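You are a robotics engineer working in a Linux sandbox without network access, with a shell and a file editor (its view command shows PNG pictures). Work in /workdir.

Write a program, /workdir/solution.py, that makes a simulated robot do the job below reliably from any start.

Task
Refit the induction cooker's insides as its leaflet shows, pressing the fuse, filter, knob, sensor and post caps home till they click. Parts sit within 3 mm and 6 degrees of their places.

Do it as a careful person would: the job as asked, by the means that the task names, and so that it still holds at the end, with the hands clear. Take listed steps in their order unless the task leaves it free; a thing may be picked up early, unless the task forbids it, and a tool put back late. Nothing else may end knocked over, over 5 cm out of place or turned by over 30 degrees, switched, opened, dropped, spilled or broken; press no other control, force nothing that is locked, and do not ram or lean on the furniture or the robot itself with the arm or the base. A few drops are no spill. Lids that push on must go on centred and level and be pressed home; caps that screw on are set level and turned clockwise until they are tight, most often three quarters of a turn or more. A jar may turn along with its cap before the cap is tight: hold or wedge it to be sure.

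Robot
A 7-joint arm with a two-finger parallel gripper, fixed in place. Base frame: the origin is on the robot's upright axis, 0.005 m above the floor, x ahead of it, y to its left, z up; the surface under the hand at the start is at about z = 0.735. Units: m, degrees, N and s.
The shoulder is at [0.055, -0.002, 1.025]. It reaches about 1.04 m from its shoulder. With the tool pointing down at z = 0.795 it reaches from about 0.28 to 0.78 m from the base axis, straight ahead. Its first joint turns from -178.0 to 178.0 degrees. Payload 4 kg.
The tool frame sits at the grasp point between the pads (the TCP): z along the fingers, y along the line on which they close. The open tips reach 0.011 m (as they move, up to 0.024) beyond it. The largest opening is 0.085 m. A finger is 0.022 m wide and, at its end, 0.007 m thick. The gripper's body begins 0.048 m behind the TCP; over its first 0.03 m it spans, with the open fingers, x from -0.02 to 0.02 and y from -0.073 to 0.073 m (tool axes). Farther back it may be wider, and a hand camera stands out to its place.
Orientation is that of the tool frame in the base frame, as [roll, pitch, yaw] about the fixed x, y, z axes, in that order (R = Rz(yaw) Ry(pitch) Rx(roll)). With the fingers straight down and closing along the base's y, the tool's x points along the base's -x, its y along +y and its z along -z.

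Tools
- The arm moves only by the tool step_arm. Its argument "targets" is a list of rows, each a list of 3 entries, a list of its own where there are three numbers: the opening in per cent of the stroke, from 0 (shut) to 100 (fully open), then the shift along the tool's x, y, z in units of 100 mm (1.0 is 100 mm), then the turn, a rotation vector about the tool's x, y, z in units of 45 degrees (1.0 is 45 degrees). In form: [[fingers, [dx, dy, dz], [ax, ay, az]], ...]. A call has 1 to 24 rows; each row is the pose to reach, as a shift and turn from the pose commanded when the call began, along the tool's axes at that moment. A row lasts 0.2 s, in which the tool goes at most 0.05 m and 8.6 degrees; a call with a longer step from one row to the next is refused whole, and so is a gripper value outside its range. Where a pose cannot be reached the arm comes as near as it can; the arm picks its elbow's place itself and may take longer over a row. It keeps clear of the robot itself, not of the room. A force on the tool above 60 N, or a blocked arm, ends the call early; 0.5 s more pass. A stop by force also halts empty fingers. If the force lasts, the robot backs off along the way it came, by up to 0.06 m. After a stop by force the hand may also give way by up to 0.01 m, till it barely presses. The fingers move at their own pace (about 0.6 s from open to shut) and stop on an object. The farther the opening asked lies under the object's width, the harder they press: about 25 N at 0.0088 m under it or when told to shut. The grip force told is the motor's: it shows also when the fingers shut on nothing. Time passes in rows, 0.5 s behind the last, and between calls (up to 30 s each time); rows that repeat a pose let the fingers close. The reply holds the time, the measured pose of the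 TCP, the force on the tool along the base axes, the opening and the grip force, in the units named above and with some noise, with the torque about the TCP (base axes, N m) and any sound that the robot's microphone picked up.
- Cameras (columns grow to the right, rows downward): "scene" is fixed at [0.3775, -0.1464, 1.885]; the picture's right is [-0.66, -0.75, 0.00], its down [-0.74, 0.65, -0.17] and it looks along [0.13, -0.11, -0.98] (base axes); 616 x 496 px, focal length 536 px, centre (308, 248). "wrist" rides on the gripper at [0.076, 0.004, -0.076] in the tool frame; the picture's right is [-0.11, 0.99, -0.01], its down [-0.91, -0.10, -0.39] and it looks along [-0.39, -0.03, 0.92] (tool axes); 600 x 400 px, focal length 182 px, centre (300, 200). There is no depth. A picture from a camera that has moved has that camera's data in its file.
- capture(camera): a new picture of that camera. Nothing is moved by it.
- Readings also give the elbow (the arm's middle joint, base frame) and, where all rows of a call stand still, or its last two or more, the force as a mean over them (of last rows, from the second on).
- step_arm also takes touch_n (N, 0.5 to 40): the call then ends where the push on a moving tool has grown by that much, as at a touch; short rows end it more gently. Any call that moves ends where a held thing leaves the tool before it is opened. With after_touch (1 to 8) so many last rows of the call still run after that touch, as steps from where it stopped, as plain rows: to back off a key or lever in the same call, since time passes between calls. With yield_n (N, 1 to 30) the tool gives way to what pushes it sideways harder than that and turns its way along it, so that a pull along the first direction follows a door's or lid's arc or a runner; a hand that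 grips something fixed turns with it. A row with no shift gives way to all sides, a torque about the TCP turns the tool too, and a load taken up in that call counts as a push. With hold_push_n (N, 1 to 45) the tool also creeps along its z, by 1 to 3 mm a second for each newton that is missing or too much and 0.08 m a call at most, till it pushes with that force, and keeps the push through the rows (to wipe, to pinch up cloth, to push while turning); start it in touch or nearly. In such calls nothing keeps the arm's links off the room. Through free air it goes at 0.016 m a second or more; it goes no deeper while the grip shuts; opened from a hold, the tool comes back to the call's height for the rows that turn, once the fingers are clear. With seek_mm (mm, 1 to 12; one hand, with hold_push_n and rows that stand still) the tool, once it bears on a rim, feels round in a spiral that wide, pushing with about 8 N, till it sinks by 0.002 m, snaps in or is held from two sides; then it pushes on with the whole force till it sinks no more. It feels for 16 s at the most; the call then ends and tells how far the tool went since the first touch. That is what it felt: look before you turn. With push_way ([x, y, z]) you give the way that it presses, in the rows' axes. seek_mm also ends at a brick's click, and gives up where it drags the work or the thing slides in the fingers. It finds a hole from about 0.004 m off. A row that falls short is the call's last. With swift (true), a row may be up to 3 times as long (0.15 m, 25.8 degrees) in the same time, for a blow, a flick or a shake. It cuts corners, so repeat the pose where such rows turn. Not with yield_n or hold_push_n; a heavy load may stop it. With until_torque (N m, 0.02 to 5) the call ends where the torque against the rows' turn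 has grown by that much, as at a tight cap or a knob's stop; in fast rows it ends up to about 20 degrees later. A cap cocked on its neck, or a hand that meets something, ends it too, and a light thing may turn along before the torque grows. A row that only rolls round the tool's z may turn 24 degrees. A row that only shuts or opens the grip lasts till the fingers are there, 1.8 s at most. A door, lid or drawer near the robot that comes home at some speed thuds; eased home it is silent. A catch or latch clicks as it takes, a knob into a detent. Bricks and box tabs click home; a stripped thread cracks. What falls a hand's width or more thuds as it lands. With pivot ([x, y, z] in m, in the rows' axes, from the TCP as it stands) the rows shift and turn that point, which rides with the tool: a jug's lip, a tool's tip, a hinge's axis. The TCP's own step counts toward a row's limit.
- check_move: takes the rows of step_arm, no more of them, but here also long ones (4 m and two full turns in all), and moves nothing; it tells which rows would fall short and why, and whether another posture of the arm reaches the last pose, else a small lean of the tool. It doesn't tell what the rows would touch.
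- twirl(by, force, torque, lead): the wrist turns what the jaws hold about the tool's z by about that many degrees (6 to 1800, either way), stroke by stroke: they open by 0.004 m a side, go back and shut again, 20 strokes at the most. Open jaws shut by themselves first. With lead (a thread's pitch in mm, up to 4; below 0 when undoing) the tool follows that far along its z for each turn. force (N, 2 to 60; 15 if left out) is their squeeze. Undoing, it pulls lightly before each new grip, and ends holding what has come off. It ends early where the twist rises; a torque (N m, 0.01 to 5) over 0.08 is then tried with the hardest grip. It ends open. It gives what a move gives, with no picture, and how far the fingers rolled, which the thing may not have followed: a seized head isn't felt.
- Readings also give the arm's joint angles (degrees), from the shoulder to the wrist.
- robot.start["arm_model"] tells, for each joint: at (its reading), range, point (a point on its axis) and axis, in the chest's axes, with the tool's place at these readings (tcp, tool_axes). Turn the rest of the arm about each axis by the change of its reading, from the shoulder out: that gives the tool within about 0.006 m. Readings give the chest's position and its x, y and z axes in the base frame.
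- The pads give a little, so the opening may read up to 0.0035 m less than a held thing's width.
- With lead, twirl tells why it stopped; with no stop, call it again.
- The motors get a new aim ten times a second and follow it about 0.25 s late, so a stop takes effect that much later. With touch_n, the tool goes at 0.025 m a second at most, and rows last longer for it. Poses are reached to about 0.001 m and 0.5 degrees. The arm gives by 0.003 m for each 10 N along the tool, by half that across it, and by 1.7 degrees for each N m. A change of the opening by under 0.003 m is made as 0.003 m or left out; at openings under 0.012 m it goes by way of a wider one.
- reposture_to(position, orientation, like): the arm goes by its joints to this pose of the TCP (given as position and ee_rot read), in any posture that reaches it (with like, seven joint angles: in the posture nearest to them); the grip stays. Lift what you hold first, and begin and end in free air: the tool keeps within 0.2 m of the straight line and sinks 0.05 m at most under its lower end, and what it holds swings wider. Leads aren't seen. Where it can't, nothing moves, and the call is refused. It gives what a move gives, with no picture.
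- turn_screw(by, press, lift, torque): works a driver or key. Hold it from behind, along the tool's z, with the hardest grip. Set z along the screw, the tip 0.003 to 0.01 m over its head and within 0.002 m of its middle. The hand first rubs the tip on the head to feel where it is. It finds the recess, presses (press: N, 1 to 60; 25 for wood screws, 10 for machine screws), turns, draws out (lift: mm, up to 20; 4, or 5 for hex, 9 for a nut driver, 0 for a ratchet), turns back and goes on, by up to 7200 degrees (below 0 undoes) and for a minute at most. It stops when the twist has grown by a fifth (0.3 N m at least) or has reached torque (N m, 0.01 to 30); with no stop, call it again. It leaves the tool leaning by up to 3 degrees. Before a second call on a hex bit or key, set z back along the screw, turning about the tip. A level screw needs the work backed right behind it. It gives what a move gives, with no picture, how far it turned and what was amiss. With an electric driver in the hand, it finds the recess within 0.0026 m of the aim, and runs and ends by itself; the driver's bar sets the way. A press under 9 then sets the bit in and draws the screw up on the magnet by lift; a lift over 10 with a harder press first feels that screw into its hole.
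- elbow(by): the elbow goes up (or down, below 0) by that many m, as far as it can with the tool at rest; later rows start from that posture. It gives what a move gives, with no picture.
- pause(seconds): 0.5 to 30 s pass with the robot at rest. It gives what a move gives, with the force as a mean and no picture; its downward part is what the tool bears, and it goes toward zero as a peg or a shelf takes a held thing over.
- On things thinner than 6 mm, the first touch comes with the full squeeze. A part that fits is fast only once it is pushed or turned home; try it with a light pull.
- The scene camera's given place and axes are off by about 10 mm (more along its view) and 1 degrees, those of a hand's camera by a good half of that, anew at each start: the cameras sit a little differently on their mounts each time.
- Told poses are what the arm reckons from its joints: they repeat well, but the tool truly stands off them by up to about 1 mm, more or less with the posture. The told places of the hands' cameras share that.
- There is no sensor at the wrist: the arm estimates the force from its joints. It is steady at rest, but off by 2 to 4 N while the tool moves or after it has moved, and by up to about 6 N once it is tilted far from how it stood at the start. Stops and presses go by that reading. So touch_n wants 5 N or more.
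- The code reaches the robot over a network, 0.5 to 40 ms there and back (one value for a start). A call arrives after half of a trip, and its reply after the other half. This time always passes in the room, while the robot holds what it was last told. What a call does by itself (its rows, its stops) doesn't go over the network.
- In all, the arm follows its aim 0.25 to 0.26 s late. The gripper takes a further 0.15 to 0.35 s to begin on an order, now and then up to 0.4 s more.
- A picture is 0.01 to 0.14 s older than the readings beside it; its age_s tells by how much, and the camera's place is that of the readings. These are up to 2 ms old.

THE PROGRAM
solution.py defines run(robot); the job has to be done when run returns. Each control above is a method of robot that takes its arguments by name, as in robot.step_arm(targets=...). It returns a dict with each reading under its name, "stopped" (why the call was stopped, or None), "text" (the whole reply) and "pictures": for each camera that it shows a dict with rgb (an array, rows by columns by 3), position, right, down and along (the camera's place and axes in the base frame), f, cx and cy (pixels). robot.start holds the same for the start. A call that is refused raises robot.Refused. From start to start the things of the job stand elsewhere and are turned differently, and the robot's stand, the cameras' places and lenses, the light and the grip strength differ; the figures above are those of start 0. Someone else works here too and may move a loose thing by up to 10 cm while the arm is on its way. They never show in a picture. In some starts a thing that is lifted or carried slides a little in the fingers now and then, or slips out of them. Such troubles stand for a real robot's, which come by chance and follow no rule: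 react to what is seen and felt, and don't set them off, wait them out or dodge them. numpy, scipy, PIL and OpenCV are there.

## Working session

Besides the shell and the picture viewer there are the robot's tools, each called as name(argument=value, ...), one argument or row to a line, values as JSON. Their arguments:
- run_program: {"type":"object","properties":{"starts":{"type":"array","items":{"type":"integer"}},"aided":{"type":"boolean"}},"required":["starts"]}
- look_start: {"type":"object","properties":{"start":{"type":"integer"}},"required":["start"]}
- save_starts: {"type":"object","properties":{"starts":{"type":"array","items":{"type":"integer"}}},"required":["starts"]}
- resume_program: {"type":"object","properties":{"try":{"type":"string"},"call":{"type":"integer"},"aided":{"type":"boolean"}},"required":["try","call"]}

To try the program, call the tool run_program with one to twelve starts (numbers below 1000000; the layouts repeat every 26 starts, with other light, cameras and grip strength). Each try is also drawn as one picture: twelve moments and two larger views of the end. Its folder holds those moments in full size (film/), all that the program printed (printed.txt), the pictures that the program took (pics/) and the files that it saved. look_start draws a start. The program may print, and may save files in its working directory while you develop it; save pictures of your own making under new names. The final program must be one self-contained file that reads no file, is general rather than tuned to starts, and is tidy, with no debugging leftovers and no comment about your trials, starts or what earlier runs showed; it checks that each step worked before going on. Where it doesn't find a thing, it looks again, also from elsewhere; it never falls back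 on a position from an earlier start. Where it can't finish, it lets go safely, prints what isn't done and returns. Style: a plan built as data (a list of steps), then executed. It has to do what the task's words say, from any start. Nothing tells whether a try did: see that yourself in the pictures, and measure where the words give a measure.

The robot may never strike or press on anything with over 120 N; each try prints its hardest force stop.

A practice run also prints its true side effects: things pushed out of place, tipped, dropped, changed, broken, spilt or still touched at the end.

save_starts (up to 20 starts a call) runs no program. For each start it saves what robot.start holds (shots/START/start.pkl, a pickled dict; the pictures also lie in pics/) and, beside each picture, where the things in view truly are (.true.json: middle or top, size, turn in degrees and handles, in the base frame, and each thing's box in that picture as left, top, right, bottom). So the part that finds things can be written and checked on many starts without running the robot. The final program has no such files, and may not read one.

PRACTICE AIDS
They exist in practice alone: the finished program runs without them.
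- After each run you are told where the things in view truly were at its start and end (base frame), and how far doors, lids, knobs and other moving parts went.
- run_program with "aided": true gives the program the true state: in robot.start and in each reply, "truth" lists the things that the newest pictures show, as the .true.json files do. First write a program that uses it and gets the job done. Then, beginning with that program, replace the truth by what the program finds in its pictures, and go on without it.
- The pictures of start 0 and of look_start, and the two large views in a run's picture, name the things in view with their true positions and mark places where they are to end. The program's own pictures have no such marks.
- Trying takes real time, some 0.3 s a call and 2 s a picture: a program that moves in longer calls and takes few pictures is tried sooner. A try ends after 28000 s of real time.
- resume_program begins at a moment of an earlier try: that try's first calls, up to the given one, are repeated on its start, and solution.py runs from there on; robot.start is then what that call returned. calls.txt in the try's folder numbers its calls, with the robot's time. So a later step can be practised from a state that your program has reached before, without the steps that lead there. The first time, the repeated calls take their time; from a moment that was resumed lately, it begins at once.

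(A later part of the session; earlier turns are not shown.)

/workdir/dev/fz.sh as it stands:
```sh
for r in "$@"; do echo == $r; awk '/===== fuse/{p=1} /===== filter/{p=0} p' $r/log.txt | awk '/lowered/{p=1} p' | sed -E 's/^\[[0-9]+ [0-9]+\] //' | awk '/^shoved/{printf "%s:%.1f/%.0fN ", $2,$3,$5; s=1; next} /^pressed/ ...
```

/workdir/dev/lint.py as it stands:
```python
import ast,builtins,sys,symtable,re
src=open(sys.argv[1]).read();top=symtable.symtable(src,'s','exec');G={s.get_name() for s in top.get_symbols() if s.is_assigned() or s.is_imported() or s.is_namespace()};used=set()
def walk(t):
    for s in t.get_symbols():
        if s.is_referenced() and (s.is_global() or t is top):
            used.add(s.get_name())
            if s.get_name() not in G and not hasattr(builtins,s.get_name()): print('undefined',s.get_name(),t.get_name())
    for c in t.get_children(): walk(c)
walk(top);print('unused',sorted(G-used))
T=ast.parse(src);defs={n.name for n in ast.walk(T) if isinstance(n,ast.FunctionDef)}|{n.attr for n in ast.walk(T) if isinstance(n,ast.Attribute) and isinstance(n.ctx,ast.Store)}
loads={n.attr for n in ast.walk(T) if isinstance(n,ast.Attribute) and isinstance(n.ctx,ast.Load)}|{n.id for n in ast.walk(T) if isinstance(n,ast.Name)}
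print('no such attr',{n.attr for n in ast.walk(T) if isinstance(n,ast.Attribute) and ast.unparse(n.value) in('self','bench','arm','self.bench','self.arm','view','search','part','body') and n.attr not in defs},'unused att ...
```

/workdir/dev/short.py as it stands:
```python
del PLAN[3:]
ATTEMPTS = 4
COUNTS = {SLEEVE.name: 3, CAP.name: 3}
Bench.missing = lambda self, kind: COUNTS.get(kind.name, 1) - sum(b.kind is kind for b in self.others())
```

run_program(
  starts=[14314,52,61,56],
  aided=true,
)

```text
start 14314: the program ran to its end; ended at 275 s after 165 calls; force stops 0; side effects: none; picture: runs/053_start14314/film.png
truly, at the start (base frame, m): cooker chassis middle [0.475, -0.413, 0.766], turned -137.0 degrees; power board middle [0.788, -0.347, 0.751], turned 113.0 degrees; heat sink middle [0.606, -0.287, 0.749], turned 27.0 degrees; cooling fan middle [0.672, -0.178, 0.746], turned -108.0 degrees; display board middle [0.505, -0.135, 0.746], turned -109.0 degrees; induction coil middle [0.259, -0.671, 0.746], turned -122.0 degrees; blue sleeve middle [0.124, -0.546, 0.751], turned 154.0 degrees; blue sleeve middle [0.395, -0.716, 0.751], turned -51.0 degrees; blue sleeve middle [0.545, -0.227, 0.751], turned 67.0 degrees; ceramic fuse middle [0.371, -0.229, 0.75], turned -23.0 degrees; mains filter middle [0.294, -0.311, 0.749], turned 30.0 degrees; red dial knob middle [0.62, -0.086, 0.744], turned -26.0 degrees; heat sensor middle [0.278, -0.495, 0.746], turned -7.0 degrees; green post cap middle [0.133, -0.481, 0.744], turned -173.0 degrees; green post cap middle [0.077, -0.597, 0.744], turned -36.0 degrees; green post cap middle [0.2, -0.556, 0.744], turned -161.0 degrees
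truly, at the end (base frame, m): cooker chassis middle [0.474, -0.412, 0.766], turned -137.0 degrees; power board middle [0.533, -0.475, 0.764], turned -137.0 degrees; heat sink middle [0.579, -0.454, 0.765], turned 43.0 degrees; cooling fan middle [0.672, -0.178, 0.746], turned -108.0 degrees; display board middle [0.505, -0.135, 0.746], turned -109.0 degrees; induction coil middle [0.259, -0.671, 0.746], turned -122.0 degrees; blue sleeve middle [0.124, -0.546, 0.751], turned 154.0 degrees; blue sleeve middle [0.395, -0.716, 0.751], turned -51.0 degrees; blue sleeve middle [0.545, -0.227, 0.751], turned 67.0 degrees; ceramic fuse middle [0.48, -0.502, 0.762], turned 42.0 degrees; mains filter middle [0.294, -0.311, 0.749], turned 30.0 degrees; red dial knob middle [0.62, -0.086, 0.744], turned -26.0 degrees; heat sensor middle [0.278, -0.495, 0.746], turned -7.0 degrees; green post cap middle [0.133, -0.481, 0.744], turned -173.0 degrees; green post cap middle [0.077, -0.597, 0.744], turned -36.0 degrees; green post cap middle [0.2, -0.556, 0.744], turned -161.0 degrees
All parts are fitted.

start 52: the program ran to its end; ended at 266 s after 167 calls; force stops 0; side effects: none; picture: runs/053_start52/film.png
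truly, at the start (base frame, m): cooker chassis middle [0.476, -0.34, 0.768], turned -131.0 degrees; power board middle [0.776, -0.272, 0.75], turned -131.0 degrees; heat sink middle [0.624, -0.158, 0.749], turned 41.0 degrees; cooling fan middle [0.71, -0.165, 0.745], turned 71.0 degrees; display board middle [0.559, -0.072, 0.746], turned -129.0 degrees; induction coil middle [0.387, -0.653, 0.745], turned 39.0 degrees; blue sleeve middle [0.304, -0.433, 0.75], turned 13.0 degrees; blue sleeve middle [0.264, -0.387, 0.75], turned -106.0 degrees; blue sleeve middle [0.251, -0.553, 0.75], turned 167.0 degrees; ceramic fuse middle [0.786, -0.06, 0.749], turned -100.0 degrees; mains filter middle [0.682, -0.093, 0.748], turned 33.0 degrees; red dial knob middle [0.191, -0.557, 0.743], turned -71.0 degrees; heat sensor middle [0.729, 0.078, 0.745], turned 133.0 degrees; green post cap middle [0.314, -0.793, 0.743], turned -67.0 degrees; green post cap middle [0.242, -0.612, 0.743], turned 168.0 degrees; green post cap middle [0.273, -0.511, 0.743], turned 155.0 degrees
truly, at the end (base frame, m): cooker chassis middle [0.476, -0.337, 0.768], turned -131.0 degrees; power board middle [0.547, -0.399, 0.765], turned -131.0 degrees; heat sink middle [0.595, -0.369, 0.767], turned 49.0 degrees; cooling fan middle [0.71, -0.165, 0.745], turned 71.0 degrees; display board middle [0.559, -0.072, 0.746], turned -129.0 degrees; induction coil middle [0.387, -0.653, 0.745], turned 39.0 degrees; blue sleeve middle [0.304, -0.433, 0.75], turned 13.0 degrees; blue sleeve middle [0.264, -0.387, 0.75], turned -106.0 degrees; blue sleeve middle [0.251, -0.553, 0.75], turned 167.0 degrees; ceramic fuse middle [0.493, -0.435, 0.763], turned 49.0 degrees; mains filter middle [0.682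, -0.093, 0.748], turned 33.0 degrees; red dial knob middle [0.191, -0.557, 0.743], turned -71.0 degrees; heat sensor middle [0.729, 0.078, 0.745], turned 133.0 degrees; green post cap middle [0.314, -0.793, 0.743], turned -67.0 degrees; green post cap middle [0.242, -0.612, 0.743], turned 168.0 degrees; green post cap middle [0.273, -0.511, 0.743], turned 155.0 degrees
All parts are fitted.

start 61: the program ran to its end; ended at 722 s after 429 calls; force stops 0; side effects: none; picture: runs/053_start61/film.png
truly, at the start (base frame, m): cooker chassis middle [0.409, -0.356, 0.765], turned 36.0 degrees; power board middle [0.666, -0.252, 0.748], turned -126.0 degrees; heat sink middle [0.723, -0.057, 0.746], turned -53.0 degrees; cooling fan middle [0.627, 0.009, 0.743], turned -23.0 degrees; display board middle [0.459, -0.08, 0.743], turned -138.0 degrees; induction coil middle [0.244, -0.689, 0.743], turned 109.0 degrees; blue sleeve middle [0.029, -0.678, 0.748], turned 0.0 degrees; blue sleeve middle [0.541, -0.14, 0.748], turned -49.0 degrees; blue sleeve middle [0.131, -0.521, 0.748], turned 155.0 degrees; ceramic fuse middle [0.658, -0.079, 0.747], turned 49.0 degrees; mains filter middle [-0.035, -0.594, 0.746], turned -58.0 degrees; red dial knob middle [0.06, -0.527, 0.741], turned -163.0 degrees; heat sensor middle [0.112, -0.607, 0.743], turned 100.0 degrees; green post cap middle [0.562, -0.249, 0.741], turned 103.0 degrees; green post cap middle [0.062, -0.489, 0.741], turned -10.0 degrees; green post cap middle [0.104, -0.442, 0.741], turned 177.0 degrees
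truly, at the end (base frame, m): cooker chassis middle [0.402, -0.355, 0.765], turned 38.0 degrees; power board middle [0.332, -0.301, 0.766], turned 37.0 degrees; heat sink middle [0.28, -0.318, 0.771], turned 37.0 degrees; cooling fan middle [0.627, 0.009, 0.743], turned -23.0 degrees; display board middle [0.459, -0.08, 0.743], turned -138.0 degrees; induction coil middle [0.244, -0.689, 0.743], turned 109.0 degrees; blue sleeve middle [0.029, -0.678, 0.748], turned 0.0 degrees; blue sleeve middle [0.541, -0.14, 0.748], turned -49.0 degrees; blue sleeve middle [0.131, -0.521, 0.748], turned 155.0 degrees; ceramic fuse middle [0.25, -0.499, 0.738], turned -30.0 degrees; mains filter middle [-0.035, -0.594, 0.746], turned -58.0 degrees; red dial knob middle [0.06, -0.527, 0.741], turned -163.0 degrees; heat sensor middle [0.112, -0.607, 0.743], turned 100.0 degrees; green post cap middle [0.562, -0.249, 0.741], turned 103.0 degrees; green post cap middle [0.062, -0.489, 0.741], turned -10.0 degrees; green post cap middle [0.104, -0.442, 0.741], turned 177.0 degrees
Mishap: the fuse does not go into its seat.
Mishap: the fuse does not go into its seat.
Mishap: the fuse did not click.
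Mishap: the fuse is not where it was seen.
Stopped, as the fuse could not be fitted. Not done: fuse.

start 56: the program ran to its end; ended at 450 s after 212 calls; force stops 0; side effects: none; picture: runs/053_start56/film.png
truly, at the start (base frame, m): cooker chassis middle [0.512, -0.401, 0.764], turned -123.0 degrees; power board middle [0.791, -0.264, 0.747], turned -142.0 degrees; heat sink middle [0.682, 0.049, 0.746], turned -114.0 degrees; cooling fan middle [0.624, -0.223, 0.742], turned 177.0 degrees; display board middle [0.55, -0.07, 0.742], turned -143.0 degrees; induction coil middle [0.309, -0.669, 0.742], turned -112.0 degrees; blue sleeve middle [0.3, -0.516, 0.747], turned 164.0 degrees; blue sleeve middle [0.294, -0.34, 0.747], turned -42.0 degrees; blue sleeve middle [0.359, -0.56, 0.747], turned -9.0 degrees; ceramic fuse middle [0.55, -0.19, 0.746], turned 45.0 degrees; mains filter middle [0.099, -0.563, 0.745], turned -123.0 degrees; red dial knob middle [0.206, -0.449, 0.74], turned -21.0 degrees; heat sensor middle [0.686, -0.08, 0.742], turned 34.0 degrees; green post cap middle [0.384, -0.233, 0.74], turned 140.0 degrees; green post cap middle [0.203, -0.533, 0.74], turned 60.0 degrees; green post cap middle [0.161, -0.557, 0.74], turned 164.0 degrees
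truly, at the end (base frame, m): cooker chassis middle [0.512, -0.401, 0.764], turned -123.0 degrees; power board middle [0.591, -0.451, 0.762], turned -123.0 degrees; heat sink middle [0.633, -0.415, 0.763], turned 57.0 degrees; cooling fan middle [0.624, -0.223, 0.742], turned 177.0 degrees; display board middle [0.55, -0.07, 0.742], turned -143.0 degrees; induction coil middle [0.309, -0.669, 0.742], turned -112.0 degrees; blue sleeve middle [0.3, -0.516, 0.747], turned 164.0 degrees; blue sleeve middle [0.294, -0.34, 0.747], turned -42.0 degrees; blue sleeve middle [0.359, -0.56, 0.747], turned -9.0 degrees; ceramic fuse middle [0.543, -0.493, 0.759], turned -123.0 degrees; mains filter middle [0.099, -0.563, 0.745], turned -123.0 degrees; red dial knob middle [0.206, -0.449, 0.74], turned -21.0 degrees; heat sensor middle [0.686, -0.08, 0.742], turned 34.0 degrees; green post cap middle [0.384, -0.233, 0.74], turned 140.0 degrees; green post cap middle [0.203, -0.533, 0.74], turned 60.0 degrees; green post cap middle [0.161, -0.557, 0.74], turned 164.0 degrees
All parts are fitted.
```

```bash
cd /workdir && sh dev/fz.sh runs/053_* | grep -v "touch_n\|^cooker"
```

```text
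== runs/053_start14314
lowered [-0.45  0.12  4.62] -0.100
P16 z786.3] P26 z786.3] 
held -0.650 5.389 0.440 0.498 9.300 (array([-0.13,  0.19,  0.77]), 12)
lowered [-0.09  0.13  1.84] 1.700
P16 z786.2] P26 z786.1] 
held 0.533 7.259 0.474 0.498 9.300 (array([0.44, 0.25, 1.47]), 11)
lowered [-0.05 -0.19  2.07] 2.300
P16 z786.4] P26 z786.2] 
held 0.348 7.396 0.510 0.498 9.300 (array([ 0.41, -0.45,  0.37]), 11)
lowered [-0.04 -0.68  1.83] 2.700
P16 z785.7] 
   >> step_arm {'hold_push_n': 26} None {'heard': 'snap'}
P26 z783.8] 
seated [ 0.92 -0.19  0.03] 1.294 0.787 0.619 0.609
== runs/053_start52
lowered [ 0.35 -0.07  4.86] 1.700
P16 z788.8] P26 z786.3] 
held 0.512 7.431 0.566 0.562 10.400 (array([-0.64, -0.19,  1.35]), 9)
lowered [-0.17 -0.02  3.07] 4.300
P16 z786.5] P26 z786.4] 
held -0.229 6.408 0.541 0.562 10.400 (array([-0.13, -0.01,  1.22]), 9)
lowered [-0.54 -0.12  3.07] 5.500
P16 z786.3] P26 z786.2] 
held 0.466 7.079 0.553 0.562 10.400 (array([-0.79, -0.32,  1.37]), 8)
lowered [-0.13  0.13  3.2 ] 3.600
P16 z786. 
   >> step_arm {'hold_push_n': 26} None {'heard': 'snap'}
P26 z783.4] 
seated [ 0.07  0.12 -0.02] 2.207 0.822 0.695 0.668
== runs/053_start56
lowered [-0.49 -0.53  5.83] 1.900
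lowered [-0.09  0.07  5.53] 0.800
   >> step_arm {'hold_push_n': 16} None {'heard': 'snap'}
P16 z783.2] 
seated [-0.    0.05 -0.09] 2.157 0.861 0.814 0.782
== runs/053_start61
lowered [ 0.05 -0.35  6.56] -0.400
P16 z787.9] P26 z785.3] 
held -1.300 6.375 0.448 0.557 9.900 (array([-0.31, -0.66, -1.56]), 12)
lowered [0.01 0.06 4.27] 2.800
P16 z785.1] P26 z785.1] 
held 0.126 7.380 0.474 0.557 9.900 (array([ 0.52,  0.22, -0.67]), 12)
lowered [ 0.19 -0.42  4.21] 2.800
P16 z785.2] P26 z785.2] 
held 0.472 4.589 0.384 0.557 9.900 (array([ 0.5 ,  0.09, -0.74]), 12)
lowered [0.29 0.14 4.  ] 1.900
P16 z784.9] P26 z784.9] 
held -0.282 7.178 0.471 0.557 9.900 (array([ 0.29, -0.52, -1.33]), 12)
lowered [-0.01 -0.52  4.18] 0.900
P16 z785. P26 z785. 
held 2.829 3.897 0.411 0.557 9.900 (array([ 0.12, -0.46, -1.67]), 12)
lowered [-0.02 -0.34  6.84] 1.600
P16 z784.9] P26 z784.9] 
held 2.077 6.442 0.374 0.557 9.900 (array([ 0.21,  0.1 , -3.57]), 11)
lowered [-0.09 -0.59  5.9 ] 1.800
lowered [ 0.11 -0.09  6.6 ] 2.200
P16 z784.9] P26 z784.9] 
held -3.131 6.481 0.478 0.557 9.900 (array([ 0.13,  0.21, -4.31]), 12)
lowered [ 0.24 -0.25  3.19] 1.700
P16 z784.6] P26 z784.6] 
TROUBLE the fuse does not go into its seat
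aside [-69.08 537.97 760.26 -35.92 -21.   -28.99] [ 0. -0.  1.]
lowered [ 0.04 -0.48  3.04] 1.500
lowered [-0.06 -0.28  3.04] 0.100
lowered [0.44 0.12 2.84] -0.700
seated [-0.59  0.12  0.83] 3.217 0.414 0.466 0.430
straighten [-152.5, 31.1, -68.5, 88.4, 29.1, 80.7, -27.8]
seated [-0.87  0.58  0.95] 2.949 0.534 0.400 0.277
inspect [1.44 0.71 0.72] [0.39 0.82 0.  ] [0. 0. 1.] (array([-0.39,  0.18,  0.31]), 0)
examine [1.36 0.68 0.68] [-0.    0.01  1.  ] (array([-0.17,  0.29, -0.98]), 0)
hold 95.696 18 ((np.float64(10.171519495588667), np.float64(20.17151949558867), 36), array([-69.  , 537.2 , 761.51, -35.57, -21.63, -28.89]))
track [ 250.27 -509.09  738.98] 0.669
track [ 250.34 -509.28  738.98] 0.725
track [ 250.39 -509.31  738.98] 0.708
width 9.900 10.172
held 0.242 3.474 0.414 0.689 9.900 (array([ 0.02, -0.37, -0.51]), 11)
held -0.096 4.627 0.522 0.689 9.900 (array([ 0.77, -0.05, -0.69]), 11)
lowered [-0.14  0.55  4.92] -0.300
P16 z782.8] P26 z782.6] P33 z782.5] 
held -0.741 2.384 0.554 0.689 9.900 (array([ 0.49,  0.19, -0.42]), 11)
lowered [-0.45  0.22  0.99] 1.400
P16 z782.6] P26 z782.7] P33 z782.6] 
held 0.491 4.711 0.471 0.689 9.900 (array([ 0.16,  0.13, -0.39]), 11)
lowered [0.29 0.46 0.99] 2.000
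P16 z782.5] P26 z782.4] P33 z782.4] 
held -0.131 3.935 0.504 0.689 9.900 (array([ 0.46, -0.55, -0.41]), 11)
lowered [-0.23 -0.06  1.56] -0.600
P16 z783.1] P26 z782.8] P33 z782.8] 
held -1.012 2.649 0.533 0.689 9.900 (array([ 0.84, -0.04, -0.81]), 11)
lowered [ 0.38 -0.21  1.16] 2.100
P16 z782.7] P26 z782.5] P33 z782.4] 
held -0.829 2.789 0.516 0.689 9.900 (array([ 0.37, -0.53, -1.14]), 10)
lowered [0.08 0.15 2.27] 0.600
P16 z784. P26 z783.9] P33 z783.6] 
held -1.163 3.086 0.548 0.689 9.900 (array([ 0.64, -0.59, -1.2 ]), 10)
lowered [ 0.18 -0.07  1.94] 3.400
P16 z783.7] P26 z783.6] P33 z783.4] 
held 0.300 4.953 0.515 0.689 9.900 (array([ 0.58, -0.85, -1.12]), 10)
lowered [ 0.35 -0.3   1.09] 0.700
P16 z782.6] P26 z782.5] P33 z782.6] 
TROUBLE the fuse does not go into its seat
aside [-69.74 528.65 760.22  39.74  22.97 -27.63] [0. 0. 1.]
lowered [-0.12  0.65  2.08] -0.600
lowered [0.08 1.15 2.18] 1.600
lowered [-0.12  0.75  2.18] -0.500
seated [ 0.66 -0.39 -1.19] 2.414 0.535 0.464 0.358
pressing 12.519
lowered [-0.1   0.24 -6.55] 0.000
P16 z777.8] P26 z777.5] P33 z777.4] P39 z777.3] P45 z777.5] P45 z777.5] 
lowered [-0.2  -0.66 -6.05] 1.200
P16 z778.3] P26 z777.8] P33 z777.6] P39 z777.5] P45 z777.4] P45 z777.6] 
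TROUBLE the fuse did not click
inspect [0.92 0.72 0.29] [-74.6  -60.66   6.92] [-0.  0.  1.] (array([ -80.4 , -180.  ,  -28.62]), 0)
TROUBLE the fuse is not where it was seen
```

```bash
cd /workdir && ls && ls src dev && cat dev/final.sh dev/build.sh dev/bs.sh && wc -l src/*.py && sh dev/final.sh && wc -l solution.py
```

```text
dev
pics
runs
shots
solution.py
src
start0
v
dev:
aided.py
ba.py
bd.sh
bs.sh
build.sh
cal1.py
cal2.py
clips.py
common.py
crop.py
drop.py
dropped.py
ed.py
endcheck.py
f_job_old.txt
final.sh
fl.sh
fu.py
fu2.py
fu3.py
fu4.py
fu5.py
fu6.py
fu7.py
fu8.py
fu9.py
fz.sh
hand1.py
hand2.py
hooks.py
hs.py
jt.py
lay.py
leaf.py
leaf2.py
leaf3.py
lint.py
marg.py
marg2.py
mk.py
mont.py
ortho.py
ov.py
ovf.py
pmodels.py
pr.py
pr2.py
refine.py
res.py
sheet.py
short.py
show.py
sl.py
st.py
sum.py
t0.py
t1.py
t10.py
t11.py
t12.py
t13.py
t14.py
t2.py
t3.py
t3s.py
t4.py
t5.py
t6.py
t7.py
t8.py
t9.py
tab.py
tones.py
x1.py
xlib.py

src:
a_geom.py
b_models.py
c_view.py
d_find.py
e_arm.py
f_job.py
cd /workdir; cat src/*.py | grep -v '^ *note(' > solution.py; python3 dev/lint.py solution.py; awk 'length>120{print FILENAME": "FNR": long"}' solution.py
cd /workdir; cat src/*.py dev/hooks.py > solution.py; python3 dev/lint.py solution.py
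cd /workdir; sh dev/build.sh >/dev/null; cat dev/short.py >> solution.py
cat >> solution.py <<F
OFF = [$1]
_set_in = Fitter.set_in
def set_in(self, step, goal):
    if step.kind is FUSE and OFF:
        d = OFF.pop(0) * self.bench.seat(step)[:3, 0]
        self.arm.line(shifted(raised(self.arm.pose, 5), d), 3); self.arm.line(shifted(raised(goal, 8), d), 3)
        goal = shifted(goal, d)
    return _set_in(self, step, goal)
Fitter.set_in = set_in
F
  171 src/a_geom.py
  208 src/b_models.py
  236 src/c_view.py
  312 src/d_find.py
  158 src/e_arm.py
  770 src/f_job.py
 1855 total
unused ['run']
no such attr set() unused attr {'__init__', 'run'}
1833 solution.py
```

```bash
cd /workdir && cat src/e_arm.py
```

```text
# ---------------------------------------------------------------- the arm

SHOULDER = np.array([60, 0, 1025])
WRIST = (0, 0, -309.5)
UPPER_ARM, FOREARM = 420.8, 314.3
REACH = 716
STRENGTH = 33
STROKE = 85


def polar(T):
    """A tool pose about the first joint: azimuth, radius, height, roll, and its lean sideways and inward."""
    azimuth = heading(T[:3, 3] - SHOULDER)
    local = at(yaw=-azimuth) @ T
    lean = unit(np.cross(-UP, local[:3, 2])) * angle(-UP, local[:3, 2])
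    roll = heading((turned(*-lean) @ local)[:, 0])
    return np.array([azimuth, norm((T[:3, 3] - SHOULDER)[:2]), T[2, 3], roll, *lean[:2]])


def from_polar(azimuth, radius, height, roll=0, sideways=0, inward=0):
    place = at(*SHOULDER[:2], 0, azimuth) @ at(radius, 0, height)
    return place @ turned(sideways, inward) @ at(yaw=roll) @ turned(x=180)


def stretch(T):
    return norm(apply(T, WRIST) - SHOULDER)


def strain(T, weight):
    """The torque (N m) that the shoulder needs to hold the arm and a load at this tool pose."""
    wrist, distance = apply(T, WRIST) - SHOULDER, stretch(T)
    bend = np.arccos(min(1, (UPPER_ARM ** 2 + distance ** 2 - FOREARM ** 2) / (2 * UPPER_ARM * distance)))
    elbow = UPPER_ARM * np.sin(np.arccos(wrist[2] / distance) - bend)
    return (19.4 * (elbow + norm(wrist[:2])) + (10 + weight) * (T[:3, 3] - SHOULDER)[:2] @ unit(wrist[:2])) / 1000


def give(T):
    """How the tool yields to each newton from below: upward, and outward as the arm swings about the shoulder."""
    outward = (T[:3, 3] - SHOULDER) * (1, 1, 0)
    return (0.15 + (norm(outward) / 760) ** 2) * (UP + unit(outward) / 3)


def raised(T, by):
    return shifted(T, by * UP)


def sweep(first, last, pace):
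    """Poses from one polar pose to another, easing in and out, each within a row of the one before."""
    count = 2
    while True:
        poses = [from_polar(*(first + (last - first) * (1 - np.cos(t)) / 2)) for t in np.linspace(0, np.pi, count + 1)]
        steps = [inv(a) @ b for a, b in zip(poses, poses[1:])]
        excess = max(max(norm(s[:3, 3]) / pace, norm(turn_of(s)) / 7.8) for s in steps)
        if excess <= 1:
            return poses[1:]
        count = max(count + 1, int(count * excess))


class Arm:
    """The robot's controls, in terms of tool poses in the base frame."""

    def __init__(self, robot):
        self.robot = robot
        self.clicked = False
        self.read(robot.start)
        self.asked, self.unloaded = self.opening, self.force

    def read(self, reply):
        self.pose = pose(np.array(reply["position"]) * 1000)
        self.pose[:3, :3] = Rotation.from_euler("xyz", reply["ee_rot"], degrees=True).as_matrix()
        self.opening = float(np.clip(reply["gripper_width"] * 1000, 0, STROKE))
        self.force, self.joints = np.array(reply["wrist_force"]), reply["joint angles"]
        self.stopped = reply.get("stopped")
        heard = str(reply.get("heard"))
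        self.clicked = self.clicked + heard.count("snap") + heard.count("click") > heard.count("pop")

    @property
    def polar(self):
        here = polar(self.pose)
        here[3] = self.joints[6] + wrap(here[3] - self.joints[6])
        return here

    @property
    def is_twisted(self):
        return self.joints[5] < 0 or abs(self.joints[4]) > 90 or abs(self.joints[2]) > 70

    def follow(self, poses, **options):
        """Go through the poses, a row each; False if something stopped the arm."""
        for first in range(0, len(poses), 24):
            steps = [inv(self.pose) @ T for T in poses[first:first + 24]]
            rows = [[100 * self.asked / STROKE, (s[:3, 3] / 100).tolist(), (turn_of(s) / 45).tolist()] for s in steps]
            self.read(self.robot.step_arm(targets=rows, **options))
            if self.stopped or norm((self.pose - poses[first:first + 24][-1])[:3, 3]) > 15:
                return False
        return True

    def line(self, goal, pace, rest=0, **options):
        """Go straight to the goal at so many mm a row, then rest for some rows."""
        step = inv(self.pose) @ goal
        count = int(max(norm(step[:3, 3]) / pace, norm(turn_of(step)) / 6)) + 1
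        poses = [self.pose @ pose(step[:3, 3] * t, turn_of(step) * t) for t in np.arange(1, count + 1) / count]
        return self.follow(poses + [goal] * rest, **options)

    def lower(self, goal):
        """Go down past a pose till the hand or its load touches; gives the height left over that pose."""
        self.pause()
        self.unloaded = self.force
        self.line(raised(goal, -6.5), 1.2, touch_n=8)
        self.pause()
        height = self.pose[2, 3] - goal[2, 3]
        note('lowered', (self.pose - goal)[:3, 3], self.force[2] - self.unloaded[2])
        self.ease()
        return height

    def land(self, goal, way):
        """Lower the tool, and again while it comes down off its aim along a level way; gives the height left."""
        height = self.lower(goal)
        for _ in range(4):
            if abs((self.pose - goal)[:3, 3] @ way) > 0.35 and height > 3.3 and not self.clicked:
                self.line(raised(goal, height + 4), 3)
                height = self.lower(goal)
        return height

    def ease(self):
        """Take most of the push off what the hand bears on."""
        load = self.force[2] - self.unloaded[2]
        if load > 4:
            self.line(shifted(self.pose, (load - 3) * give(self.pose)), 4)

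    def push(self, force, rub=0):
        """Push straight down, straining to and fro along the pads by so much."""
        along, way = at(yaw=heading(self.pose[:, 0]))[:3, 0], -unit(give(self.pose))
        swings = np.r_[np.zeros(7), np.sin(np.linspace(0, 2 * np.pi, 16 if rub else 0))]
        self.follow([shifted(self.pose, rub * swing * along) for swing in swings],
                    hold_push_n=force, push_way=(way @ self.pose[:3, :3]).tolist())

    def press(self, forces, rub=0):
        """Push with one force after another till something clicks."""
        for force in forces:
            if not self.clicked:
                self.push(force, rub)
                note('pressed', force, self.pose[:3, 3], self.force)
        self.ease()

    def set_opening(self, opening):
        self.asked = float(np.clip(opening, 0, STROKE))
        self.follow([self.pose] * 2)

    def pause(self):
        self.read(self.robot.pause(seconds=0.5))

    def reposture(self, goal):
        """Go to a pose in free air with the elbow up."""
        angles = Rotation.from_matrix(goal[:3, :3]).as_euler("xyz", degrees=True)
        self.read(self.robot.reposture_to(position=(goal[:3, 3] / 1000).tolist(), orientation=angles.tolist(),
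                                          like=[polar(goal)[0], 18, 0, 88, 0, 74, 0]))
```

```bash
cd /workdir && sed -n 1,400p src/f_job.py
```

```text
# ---------------------------------------------------------------- what stands on the table

# A hold: the tool's pose in the part's frame, the width it grips, the opening on the way there, and how awkward it is.
Hold = namedtuple("Hold", "tool width opening cost")
LARGEST_FIRST = (COIL, POWER_BOARD, DISPLAY, FAN, FILTER, FUSE, HEAT_SINK, KNOB, SLEEVE, CAP, SENSOR)
ON_SIDE = [turned(y=90), turned(y=-90), turned(x=90), turned(x=-90)]


def resting(kind, scale, turn=np.eye(4)):
    """A body, turned so, with its foot on the origin."""
    body = Body(kind, turn, scale)
    return body.posed(shifted(turn, -body.foot))


def rests(kind, scale):
    """The ways in which a kind of part can lie, upright first."""
    turns = [np.eye(4)]
    if kind.weight == 1 and kind is not FUSE:
        turns += ON_SIDE[::4 if kind.period < 180 else 2] + [turned(x=180)] * (kind is not SLEEVE)
    return [resting(kind, scale, turn) for turn in turns]


def symmetries(kind):
    rolls = (0, -10, 10, -18, 18, -21, 21, -24, 24) if kind is FUSE else (0,)
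    return [at(yaw=yaw) @ turned(x=roll) for roll in rolls for yaw in range(0, 360, kind.period)]


def plain_stances(grip):
    """Ways for the pads to stand on a grip, as (height, lean, shift along them, depth), no lower than it allows."""
    for lean in range(-60, 61, 6):
        sine = abs(np.sin(np.radians(lean)))
        along = max(0, 11 - 2 / (sine + 1e-6))
        if abs(lean) >= grip.lean:
            yield grip.z + (11 - along) * sine, lean, np.sign(lean) * along, 0


@lru_cache(None)
def holds(kind, scale, fallen):
    """The holds on a kind of part, the handiest first; one that has fallen may be taken from any side."""
    found, part = [], Body(kind, np.eye(4), scale)
    for grip in kind.grips:
        extra = 12 * (grip.width != kind.grips[0].width)
        grip = Grip(*np.multiply(grip, (scale, scale, scale, 1, scale, 1)))
        stances = [(*stance, margin, extra + cost)
                   for stance in plain_stances(grip) for margin, cost in ((10, 0), (7, 45))]
        if fallen and kind.weight == 1:
            stances += [(max(grip.z + 2, part.middle[2]), lean, along, depth, 6, extra + 60 + abs(along) - 2 * depth)
                        for lean, along, depth in grid(range(-180, 180, 15), (-7, 0, 7), (0, 2.5, 5))]
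        for height, lean, along, depth, margin, cost in stances:
            cost += abs(lean) + 100 * (kind is FUSE and lean < 0)  # a low camera would see the fuse end on
            tools = [at(grip.x, grip.y, height, grip.yaw + flip) @ turned(x=180) @ turned(y=lean)
                     @ at(along, 0, depth - fingertip(grip.width)) for flip in (-90, 90)]
            found += [Hold(tool, grip.width, grip.width + margin, cost) for tool in tools
                      if hand(tool, round(grip.width + margin)).gap(part, 2) > 0.7]
    return sorted(found, key=lambda hold: hold.cost)


def squared_up(where, hold, kind):
    """A part's pose in the tool frame once the closing pads have centred it and laid its faces flat."""
    if kind.period != ROUND and kind is not COIL:
        tip = at(z=fingertip(hold.width))
        where = tip @ turned(*np.degrees(np.cross((where @ hold.tool)[:3, 1], (0, 1, 0)))) @ inv(tip) @ where
    return shifted(where, (0, -apply(where @ hold.tool, fingertip(hold.width) * UP)[1], 0))


class Bench:
    """The things on the table as they were last seen: the cooker, the loose parts and the fixtures."""

    def __init__(self):
        self.table, self.scale, self.strength = 740, 1.0, STRENGTH
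        self.cooker, self.loose, self.fixtures = [], [], []
        self.decoys, self.snags, self.ground = [], [], []

    @property
    def leaflets(self):
        return [b for b in self.fixtures if b.kind is LEAFLET]

    def others(self, *bodies):
        return [b for b in self.cooker + self.loose + self.fixtures if b not in bodies]

    def seat(self, step):
        host = next(b for b in self.cooker if b.kind is step.host)
        return host.pose @ at(*step.seat[:3, 3] * self.scale)

    def seats(self, step):
        return [self.seat(step) @ turn for turn in symmetries(step.kind)]

    def missing(self, kind):
        return sum(step.kind is kind for step in PLAN) - sum(b.kind is kind for b in self.others())

    def whole_cooker(self):
        """The cooker as one body, in its own frame."""
        back = inv(self.cooker[0].frame)
        solids = [solid for b in self.cooker for solid in moved(back @ b.frame, *b.shape.solids)]
        return Body(CHASSIS._replace(shape=Shape(solids)), np.eye(4), self.scale)

    def sight_cooker(self, view, held):
        """Correct the cooker's pose from a picture, also if it was moved far; False if it is not to be seen there."""
        chassis, others = self.cooker[0], held + self.loose
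        fits = [fit(self.cooker, [view], (3, 3, 0.5, 0.02, 0.02, 1), others)]
        if fits[0].support < 0.43:
            search = Search([view], others + self.fixtures)
            finds = search.find(self.whole_cooker(), partial(disc, chassis.foot, 160), 3)
            fits += [Fit(find.body.pose @ inv(chassis.pose), find.support - 0.05) for find in finds[:1]]
        move, support = max(fits, key=lambda trial: trial.support)
        note('cooker', apply(move, chassis.middle) - chassis.middle, turn_of(move)[2], *[f.support for f in fits])
        if support > 0.33:
            for body in self.cooker:
                body.pose = move @ body.pose
        return support > 0.33

    def surfaces(self, area, step):
        """The spots of an area, each lifted onto the cooker where that stands."""
        spots = area(step)
        for body in self.cooker:
            spots[:, 2] = np.maximum(spots[:, 2], plumb(body, spots[:, :2])[0])
        return spots

    def doubt(self, part, expected, views):
        """How much better than usual so many views have to show a part at this pose: clutter and print deceive."""
        clutter = (0.3 * any(part.is_near(b, 3) for b in self.cooker)
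                   + 0.5 * any(part.is_near(b, 12) for b in self.leaflets))
        return (part.kind.doubt + 0.1 * (not part.is_level) + 0.04 * (1 - part.pose[:, 2] @ expected.pose[:, 2])
                + clutter / views / part.kind.weight)

    def candidates(self, search, expected, area, any_way_up, count, finds=()):
        """What pictures show in an area of a part like the expected one, the best first."""
        guises = rests(expected.kind, self.scale)[:None if any_way_up else 1]
        if expected.kind is FUSE:
            guises = [resting(LOADED_CRADLE, self.scale)] + guises * any_way_up
        area = partial(self.surfaces, area) if any_way_up else area
        finds = chain(finds, *(search.find(guise, area, count) for guise in guises))
        return best_first(find._replace(score=find.score - self.doubt(find.body, expected, len(search.views)))
                          for find in finds if not any(map(find.body.overlaps, search.known)))

    def mark_ground(self, body):
        """Where something has stood, there is table."""
        self.ground.append(body.corners[body.corners[:, 2] < self.table + 8, :2])

    def adopt(self, body):
        self.mark_ground(body)
        if body.kind is LOADED_CRADLE:
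            self.fixtures.append(Body(CRADLE, body.pose, self.scale))
            body = Body(FUSE, body.pose @ at(z=FUSE_HEIGHT * self.scale), self.scale)
        self.loose.append(body)
        return body

    def forget(self, part):
        self.loose.remove(part)
        if part.kind is FUSE:
            self.fixtures = [b for b in self.fixtures if not (b.kind is CRADLE and b.is_near(part, 2))]

    def letdowns(self, part):
        """How often a part was sought in vain at this spot."""
        return sum(norm(part.middle - spot) < 20 for spot in self.decoys)

    def survey(self, view, kinds=LARGEST_FIRST, any_way_up=False, least=1.0):
        """Adopt the missing parts of these kinds that a picture shows well enough."""
        search, area = Search([view], self.others()), partial(sector, self.table)
        for kind in filter(self.missing, kinds):
            finds = self.candidates(search, resting(kind, self.scale), area, any_way_up, 30 // kind.weight)
            for find in best_first(f._replace(score=f.score - 0.15 * self.letdowns(f.body)) for f in finds):
                if self.missing(kind) and find.score > least and not any(map(find.body.overlaps, search.known)):
                    note('survey', kind.name, np.array(find[1:3]), find.body.middle, find.body.pose[2, :3])
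                    self.adopt(find.body)
                    search.add(find.body)

    def review(self, view):
        """Find those parts anew that a picture no longer shows where they were; the latest is left to a close look."""
        for part in self.loose[:-1]:
            if Search([view], self.others(part)).judge(part, part.play).score < 0.6:
                self.forget(part)
        self.survey(view)

    def find_leaflet(self, search):
        area = partial(sector, self.table, radii=(550, 1200))
        for find in search.find_any_size(LEAFLET, np.arange(0.88, 1.2, 0.04), area)[:1]:
            note('leaflet', np.array(find[1:3]), find.body.middle, find.body.scale)
            self.fixtures = [b for b in self.fixtures if b.kind is not LEAFLET] + [find.body]
            self.mark_ground(find.body)

    def room(self, part, view):
        """A function that tells how far points on the table are from anything but this part."""
        xs = ys = np.arange(-1200, 1200, 4)
        cells, backdrop = grid(xs, ys, [self.table]), Backdrop(view, self.others())
        pixels = project(view.camera(), cells).reshape(len(ys), -1, 2)
        strange = norm(sample(backdrop.unexplained, pixels) * (0.6, 1, 1), axis=2) > 0.2
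        taken = strange & (sample(backdrop.background, pixels)[..., 3] > 9e4) | ~view.shows(pixels)
        taken = cv2.morphologyEx(np.uint8(taken), cv2.MORPH_OPEN, np.ones((3, 3)))
        for body in self.others(part):
            cv2.fillConvexPoly(taken, cv2.convexHull(np.int32((body.corners[:, :2] - xs[0]) / 4)), 1)
        distances = 4 * cv2.distanceTransform(1 - taken, cv2.DIST_L2, 3)
        return lambda points: sample(distances, (points[..., :2] - xs[0]) / 4)

    def rate(self, hold, part, where):
        """The cost of having a hold on a part at this pose."""
        tool = where @ hold.tool
        if max(stretch(tool), stretch(raised(tool, 40)) - 5) > REACH or tool[2, 2] > -0.42 or abs(tool[2, 1]) > 0.6:
            return np.inf
        hands = [hand(tool, round(opening)) for opening in (hold.width, hold.opening)]
        if min(h.foot[2] for h in hands) < self.table + 0.8:
            return np.inf
        room = min(h.gap(b, 20) - 12 if b.kind is LEAFLET else h.gap(b, 8) for h in hands for b in self.others(part))
        if room < 0.7:
            return np.inf
        _, _, _, roll, _, inward = polar(tool)
        overload = max(0, strain(tool, part.kind.weight * self.scale ** 3) - self.strength)
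        snags = sum(norm((tool - T)[:3, 3]) < 25 and norm(turn_of(inv(T) @ tool)) < 20 for T in self.snags)
        twist = abs(roll) / 40 + 2 * max(0, abs(roll) - 160) + max(0, inward) + 150 * abs(tool[2, 1])
        reach = max(0, stretch(tool) - 680) / 3 + max(0, 380 - stretch(tool))
        return 40 / room + 8 * snags ** 2 + 30 * overload + twist + reach

    def best_pose(self, hold, part, poses):
        return min(((self.rate(hold, part, T), T) for T in poses), key=lambda choice: choice[0], default=(np.inf, None))

    def choose(self, part, options, goal_lists):
        """The best hold that serves both where the part lies and at a goal, and the first list that has such a goal.

        The frame of a symmetric part is turned to suit that hold.
        """
        starts = [part.pose @ T for T in symmetries(part.kind)]
        here = lru_cache(None)(lambda k: self.best_pose(options[k], part, starts))
        for goals in filter(None, goal_lists):
            least, best = np.inf, None
            for k, hold in enumerate(options):
                if hold.cost + 10 < least and hold.cost + here(k)[0] + 5 < least:
                    cost = hold.cost + here(k)[0] + self.best_pose(hold, part, goals)[0]
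                    if cost < least:
                        least, best = cost, k
            note('hold', least, len(goals), best is not None and (options[best][1:], polar(here(best)[1] @ options[best].tool)))
            if best is not None:
                part.pose = here(best)[1]
                return options[best], goals
        return None, None

    def pressing(self, part, tool):
        """The pose of the shut hand on top of a part: upright if it can be, and turned little from this tool pose."""
        choices = []
        for lean in range(-42, 43, 6):
            tip = turned(x=180) @ turned(y=lean) @ at(11 * np.sign(lean), 0, -fingertip(0))
            for turn in range(-180, 180, 180 if part.kind is FUSE else 30):
                top = at(*part.middle[:2], part.corners[:, 2].max(), heading(tool[:, 0]) + turn)
                choices.append((self.rate(Hold(tip, 0, 0, 0), part, top) + abs(lean) + abs(turn) / 10, top @ tip))
        note('pressing', min(c[0] for c in choices))
        cost, goal = min(choices, key=lambda choice: choice[0])
        if cost == np.inf:
            raise Trouble(f"the fingers cannot get at the {part.kind.name}")
        return goal

    def laid(self, rest, room):
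        """For each turn about the upright, a good pose on the bare table for a part that rests so."""
        spots = sector(self.table, 10, (380, 820))
        spots = spots[Delaunay(np.vstack(self.ground)).find_simplex(spots[:, :2]) >= 0]
        radii = norm((spots - SHOULDER)[:, :2], axis=1)
        effort = ((radii - 540) / 25) ** 2 + norm(spots - self.cooker[0].foot, axis=1) / 30
        poses = []
        for body in (rest.posed(at(yaw=yaw) @ rest.pose) for yaw in range(0, 360, 15)):
            clear = room(spots[:, None] + apply(body.frame, body.shape.sparse[::3])).min(1)
            best = np.argmin(effort + 600 / np.clip(clear - 4, 1e-3, 60))
            if clear[best] > 6:
                turns = range(0, 1 if rest.is_upright else 360, max(rest.kind.period, 90))
                poses += [shifted(body.pose, spots[best]) @ at(yaw=turn) for turn in turns]
        return poses

    def graded(self, part, poses, goals, fallen=False):
        """Lists of those poses from which a part goes on to one of the goals, the easiest first."""
        onward = [(hold.cost + self.best_pose(hold, part, goals)[0], hold)
                  for hold in holds(part.kind, self.scale, fallen)]
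        costs = [min([np.inf] + [cost + self.rate(hold, part, T) for cost, hold in onward if cost < np.inf])
                 for T in poses]
        return [[T for T, cost in zip(poses, costs) if cost < limit] for limit in (50, 70, 100, 150, np.inf)]

    def layings(self, step, part, view):
        """Lists of poses on the table for a part; the more easily it goes on from there to its seat, the earlier."""
        room = self.room(part, view)
        upright, *fallen = (self.laid(rest, room) for rest in rests(part.kind, self.scale))
        direct = self.graded(part, upright, self.seats(step))
        yield from direct
        yield from self.graded(part, upright, direct[-1])
        yield upright
        yield [raised(T, 4) for T in upright]  # the fingertips may reach a little under a part that is turned over
        for poses in self.graded(part, sum(fallen, []), upright[::2], True) + fallen:
            yield [raised(T, 4) for T in poses]


# ---------------------------------------------------------------- skills

HOME = from_polar(-45, 420, 1030)
PARKED = from_polar(-110, 330, 1080)
TOUR = [from_polar(azimuth, 560, 930, roll) for azimuth in (-90, -65, -40, -15, 10) for roll in (-90, 90)]
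# Views of the chassis: the hand's roll, lean, height over the table and distance from the middle.
CHASSIS_VIEWS = ((-160, 0, 190, 70), (-150, -25, 130, -10), (-70, 0, 130, 60),
                 (0, 20, 140, 110), (70, 0, 130, 60), (150, -25, 130, -10))
# Close looks at a part: the hand's rolls, how far around it is sought and the score that it needs.
LOOKS = (((0,), 25, 1.1), ((0, -75, 75), 150, 1.0))
SIZES = np.arange(0.87, 1.16, 0.03)
NUDGES = ((0, 0), (0, 0), (1.2, 0), (-1.2, 0), (0, 1), (0, -1), (2.4, 0), (-2.4, 0))
PRESSES = (16, 26, 33, 39, 45, 45)
SLIDE_SPREAD = (0.5, 0.5, 1.2)
SIGHT_ERROR = 0.35
ATTEMPTS = 12
BORNE_OUT = 0.28


class Fitter:
    """Carries out the steps of the plan."""

    def __init__(self, robot):
        self.robot, self.arm, self.bench = robot, Arm(robot), Bench()
        self.scene, self.wrist = Camera(), Camera()
        self.step = self.held = self.hold = self.grip_support = None
        self.aim, self.mishaps = HOME, 0
        self.upset = False  # the step's part has been touched, so it may lie anyhow
        self.balked = False  # it would not click, so it is to be set in anew

    # ---- moving

    def in_hand(self, tool=None):
        return [self.held.posed((self.arm.pose if tool is None else tool) @ self.held.pose)] if self.held else []

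    def moving(self, tool):
        opening = self.arm.opening if self.held else min(self.arm.opening, self.arm.asked)
        return [hand(tool, round(opening)), *self.in_hand(tool)]

    def aloft(self, tool):
        """The tool pose raised till the hand and its load pass over the cooker and the parts."""
        top = max([self.bench.table] + [b.corners[:, 2].max() for b in self.bench.cooker + self.bench.loose])
        return raised(tool, max(0, top + 14 - min(b.foot[2] for b in self.moving(tool))))

    def is_free(self, tool):
        bodies, leaflets = (hand(tool, round(self.arm.asked)), *self.moving(tool)), self.bench.leaflets
        return stretch(tool) < REACH + 4 and not any(a.is_near(b, 15) for a in bodies for b in leaflets)

    def pulled_in(self, tool):
        place = polar(tool)
        place[1] = max(place[1], 300)
        while not self.is_free(from_polar(*place)) and place[1] > 350:
            place[1] -= 5
        return from_polar(*place)

    def move(self, goal, pace, **options):
        if not self.arm.line(goal, pace, **options):
            raise Trouble(f"the arm fell short ({self.arm.stopped})")

    def rise(self):
        goal = self.aloft(self.arm.pose)
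        if goal[2, 3] > self.arm.pose[2, 3] + 4:
            self.move(goal, 15)

    def travel(self, goal):
        """Go up, then round the robot to above the goal, clear of the leaflet."""
        self.rise()
        first, last = self.arm.polar, polar(self.pulled_in(self.aloft(goal)))
        for radius in (None, 600, 500, 400):
            stops = [first, *(np.r_[p[0], min(p[1], radius), p[2:]] for p in (first, last) if radius), last]
            poses = [T for a, b in zip(stops, stops[1:]) for T in sweep(a, b, 25 if self.held else 42)]
            if all(map(self.is_free, poses[2:])):
                break
        if not self.arm.follow([self.aloft(T) for T in poses]):
            raise Trouble(f"the arm was stopped on its way ({self.arm.stopped})")

    def straighten(self):
        """Bring the arm back into its usual posture, high up and near the robot."""
        self.rise()
        azimuth, _, _, roll, _, _ = here = self.arm.polar
        self.arm.follow(sweep(here, np.array([azimuth, *polar(HOME)[1:3], roll, 0, 0]), 42))
        note('straighten', self.arm.joints)
        for goal in (HOME, PARKED, from_polar(20, 420, 1030), from_polar(-45, 550, 1000)):
            with suppress(self.robot.Refused):
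                self.arm.reposture(goal)
                break

    # ---- looking

    def look(self):
        self.arm.pause()
        picture = self.robot.capture(camera="wrist")["pictures"]["wrist"]
        return View(picture, self.wrist, hand(self.arm.pose, self.arm.opening))

    def overview(self):
        self.travel(PARKED)
        return View(self.robot.capture(camera="scene")["pictures"]["scene"], self.scene)

    def lookouts(self):
        """Pictures of the table: from the fixed camera, then from the hand at one place after another."""
        yield self.overview()
        for place in TOUR:
            self.travel(place)
            yield self.look()

    def calibrate(self, view):
        """Find the chassis in a picture and view it from all round; True if the views agree."""
        bench = self.bench
        learn_table(view, bench.table)
        search = Search([view])
        finds = search.find_any_size(CHASSIS, SIZES, partial(sector, bench.table))
        if not finds or finds[0].score < 0.7:
            return False
```

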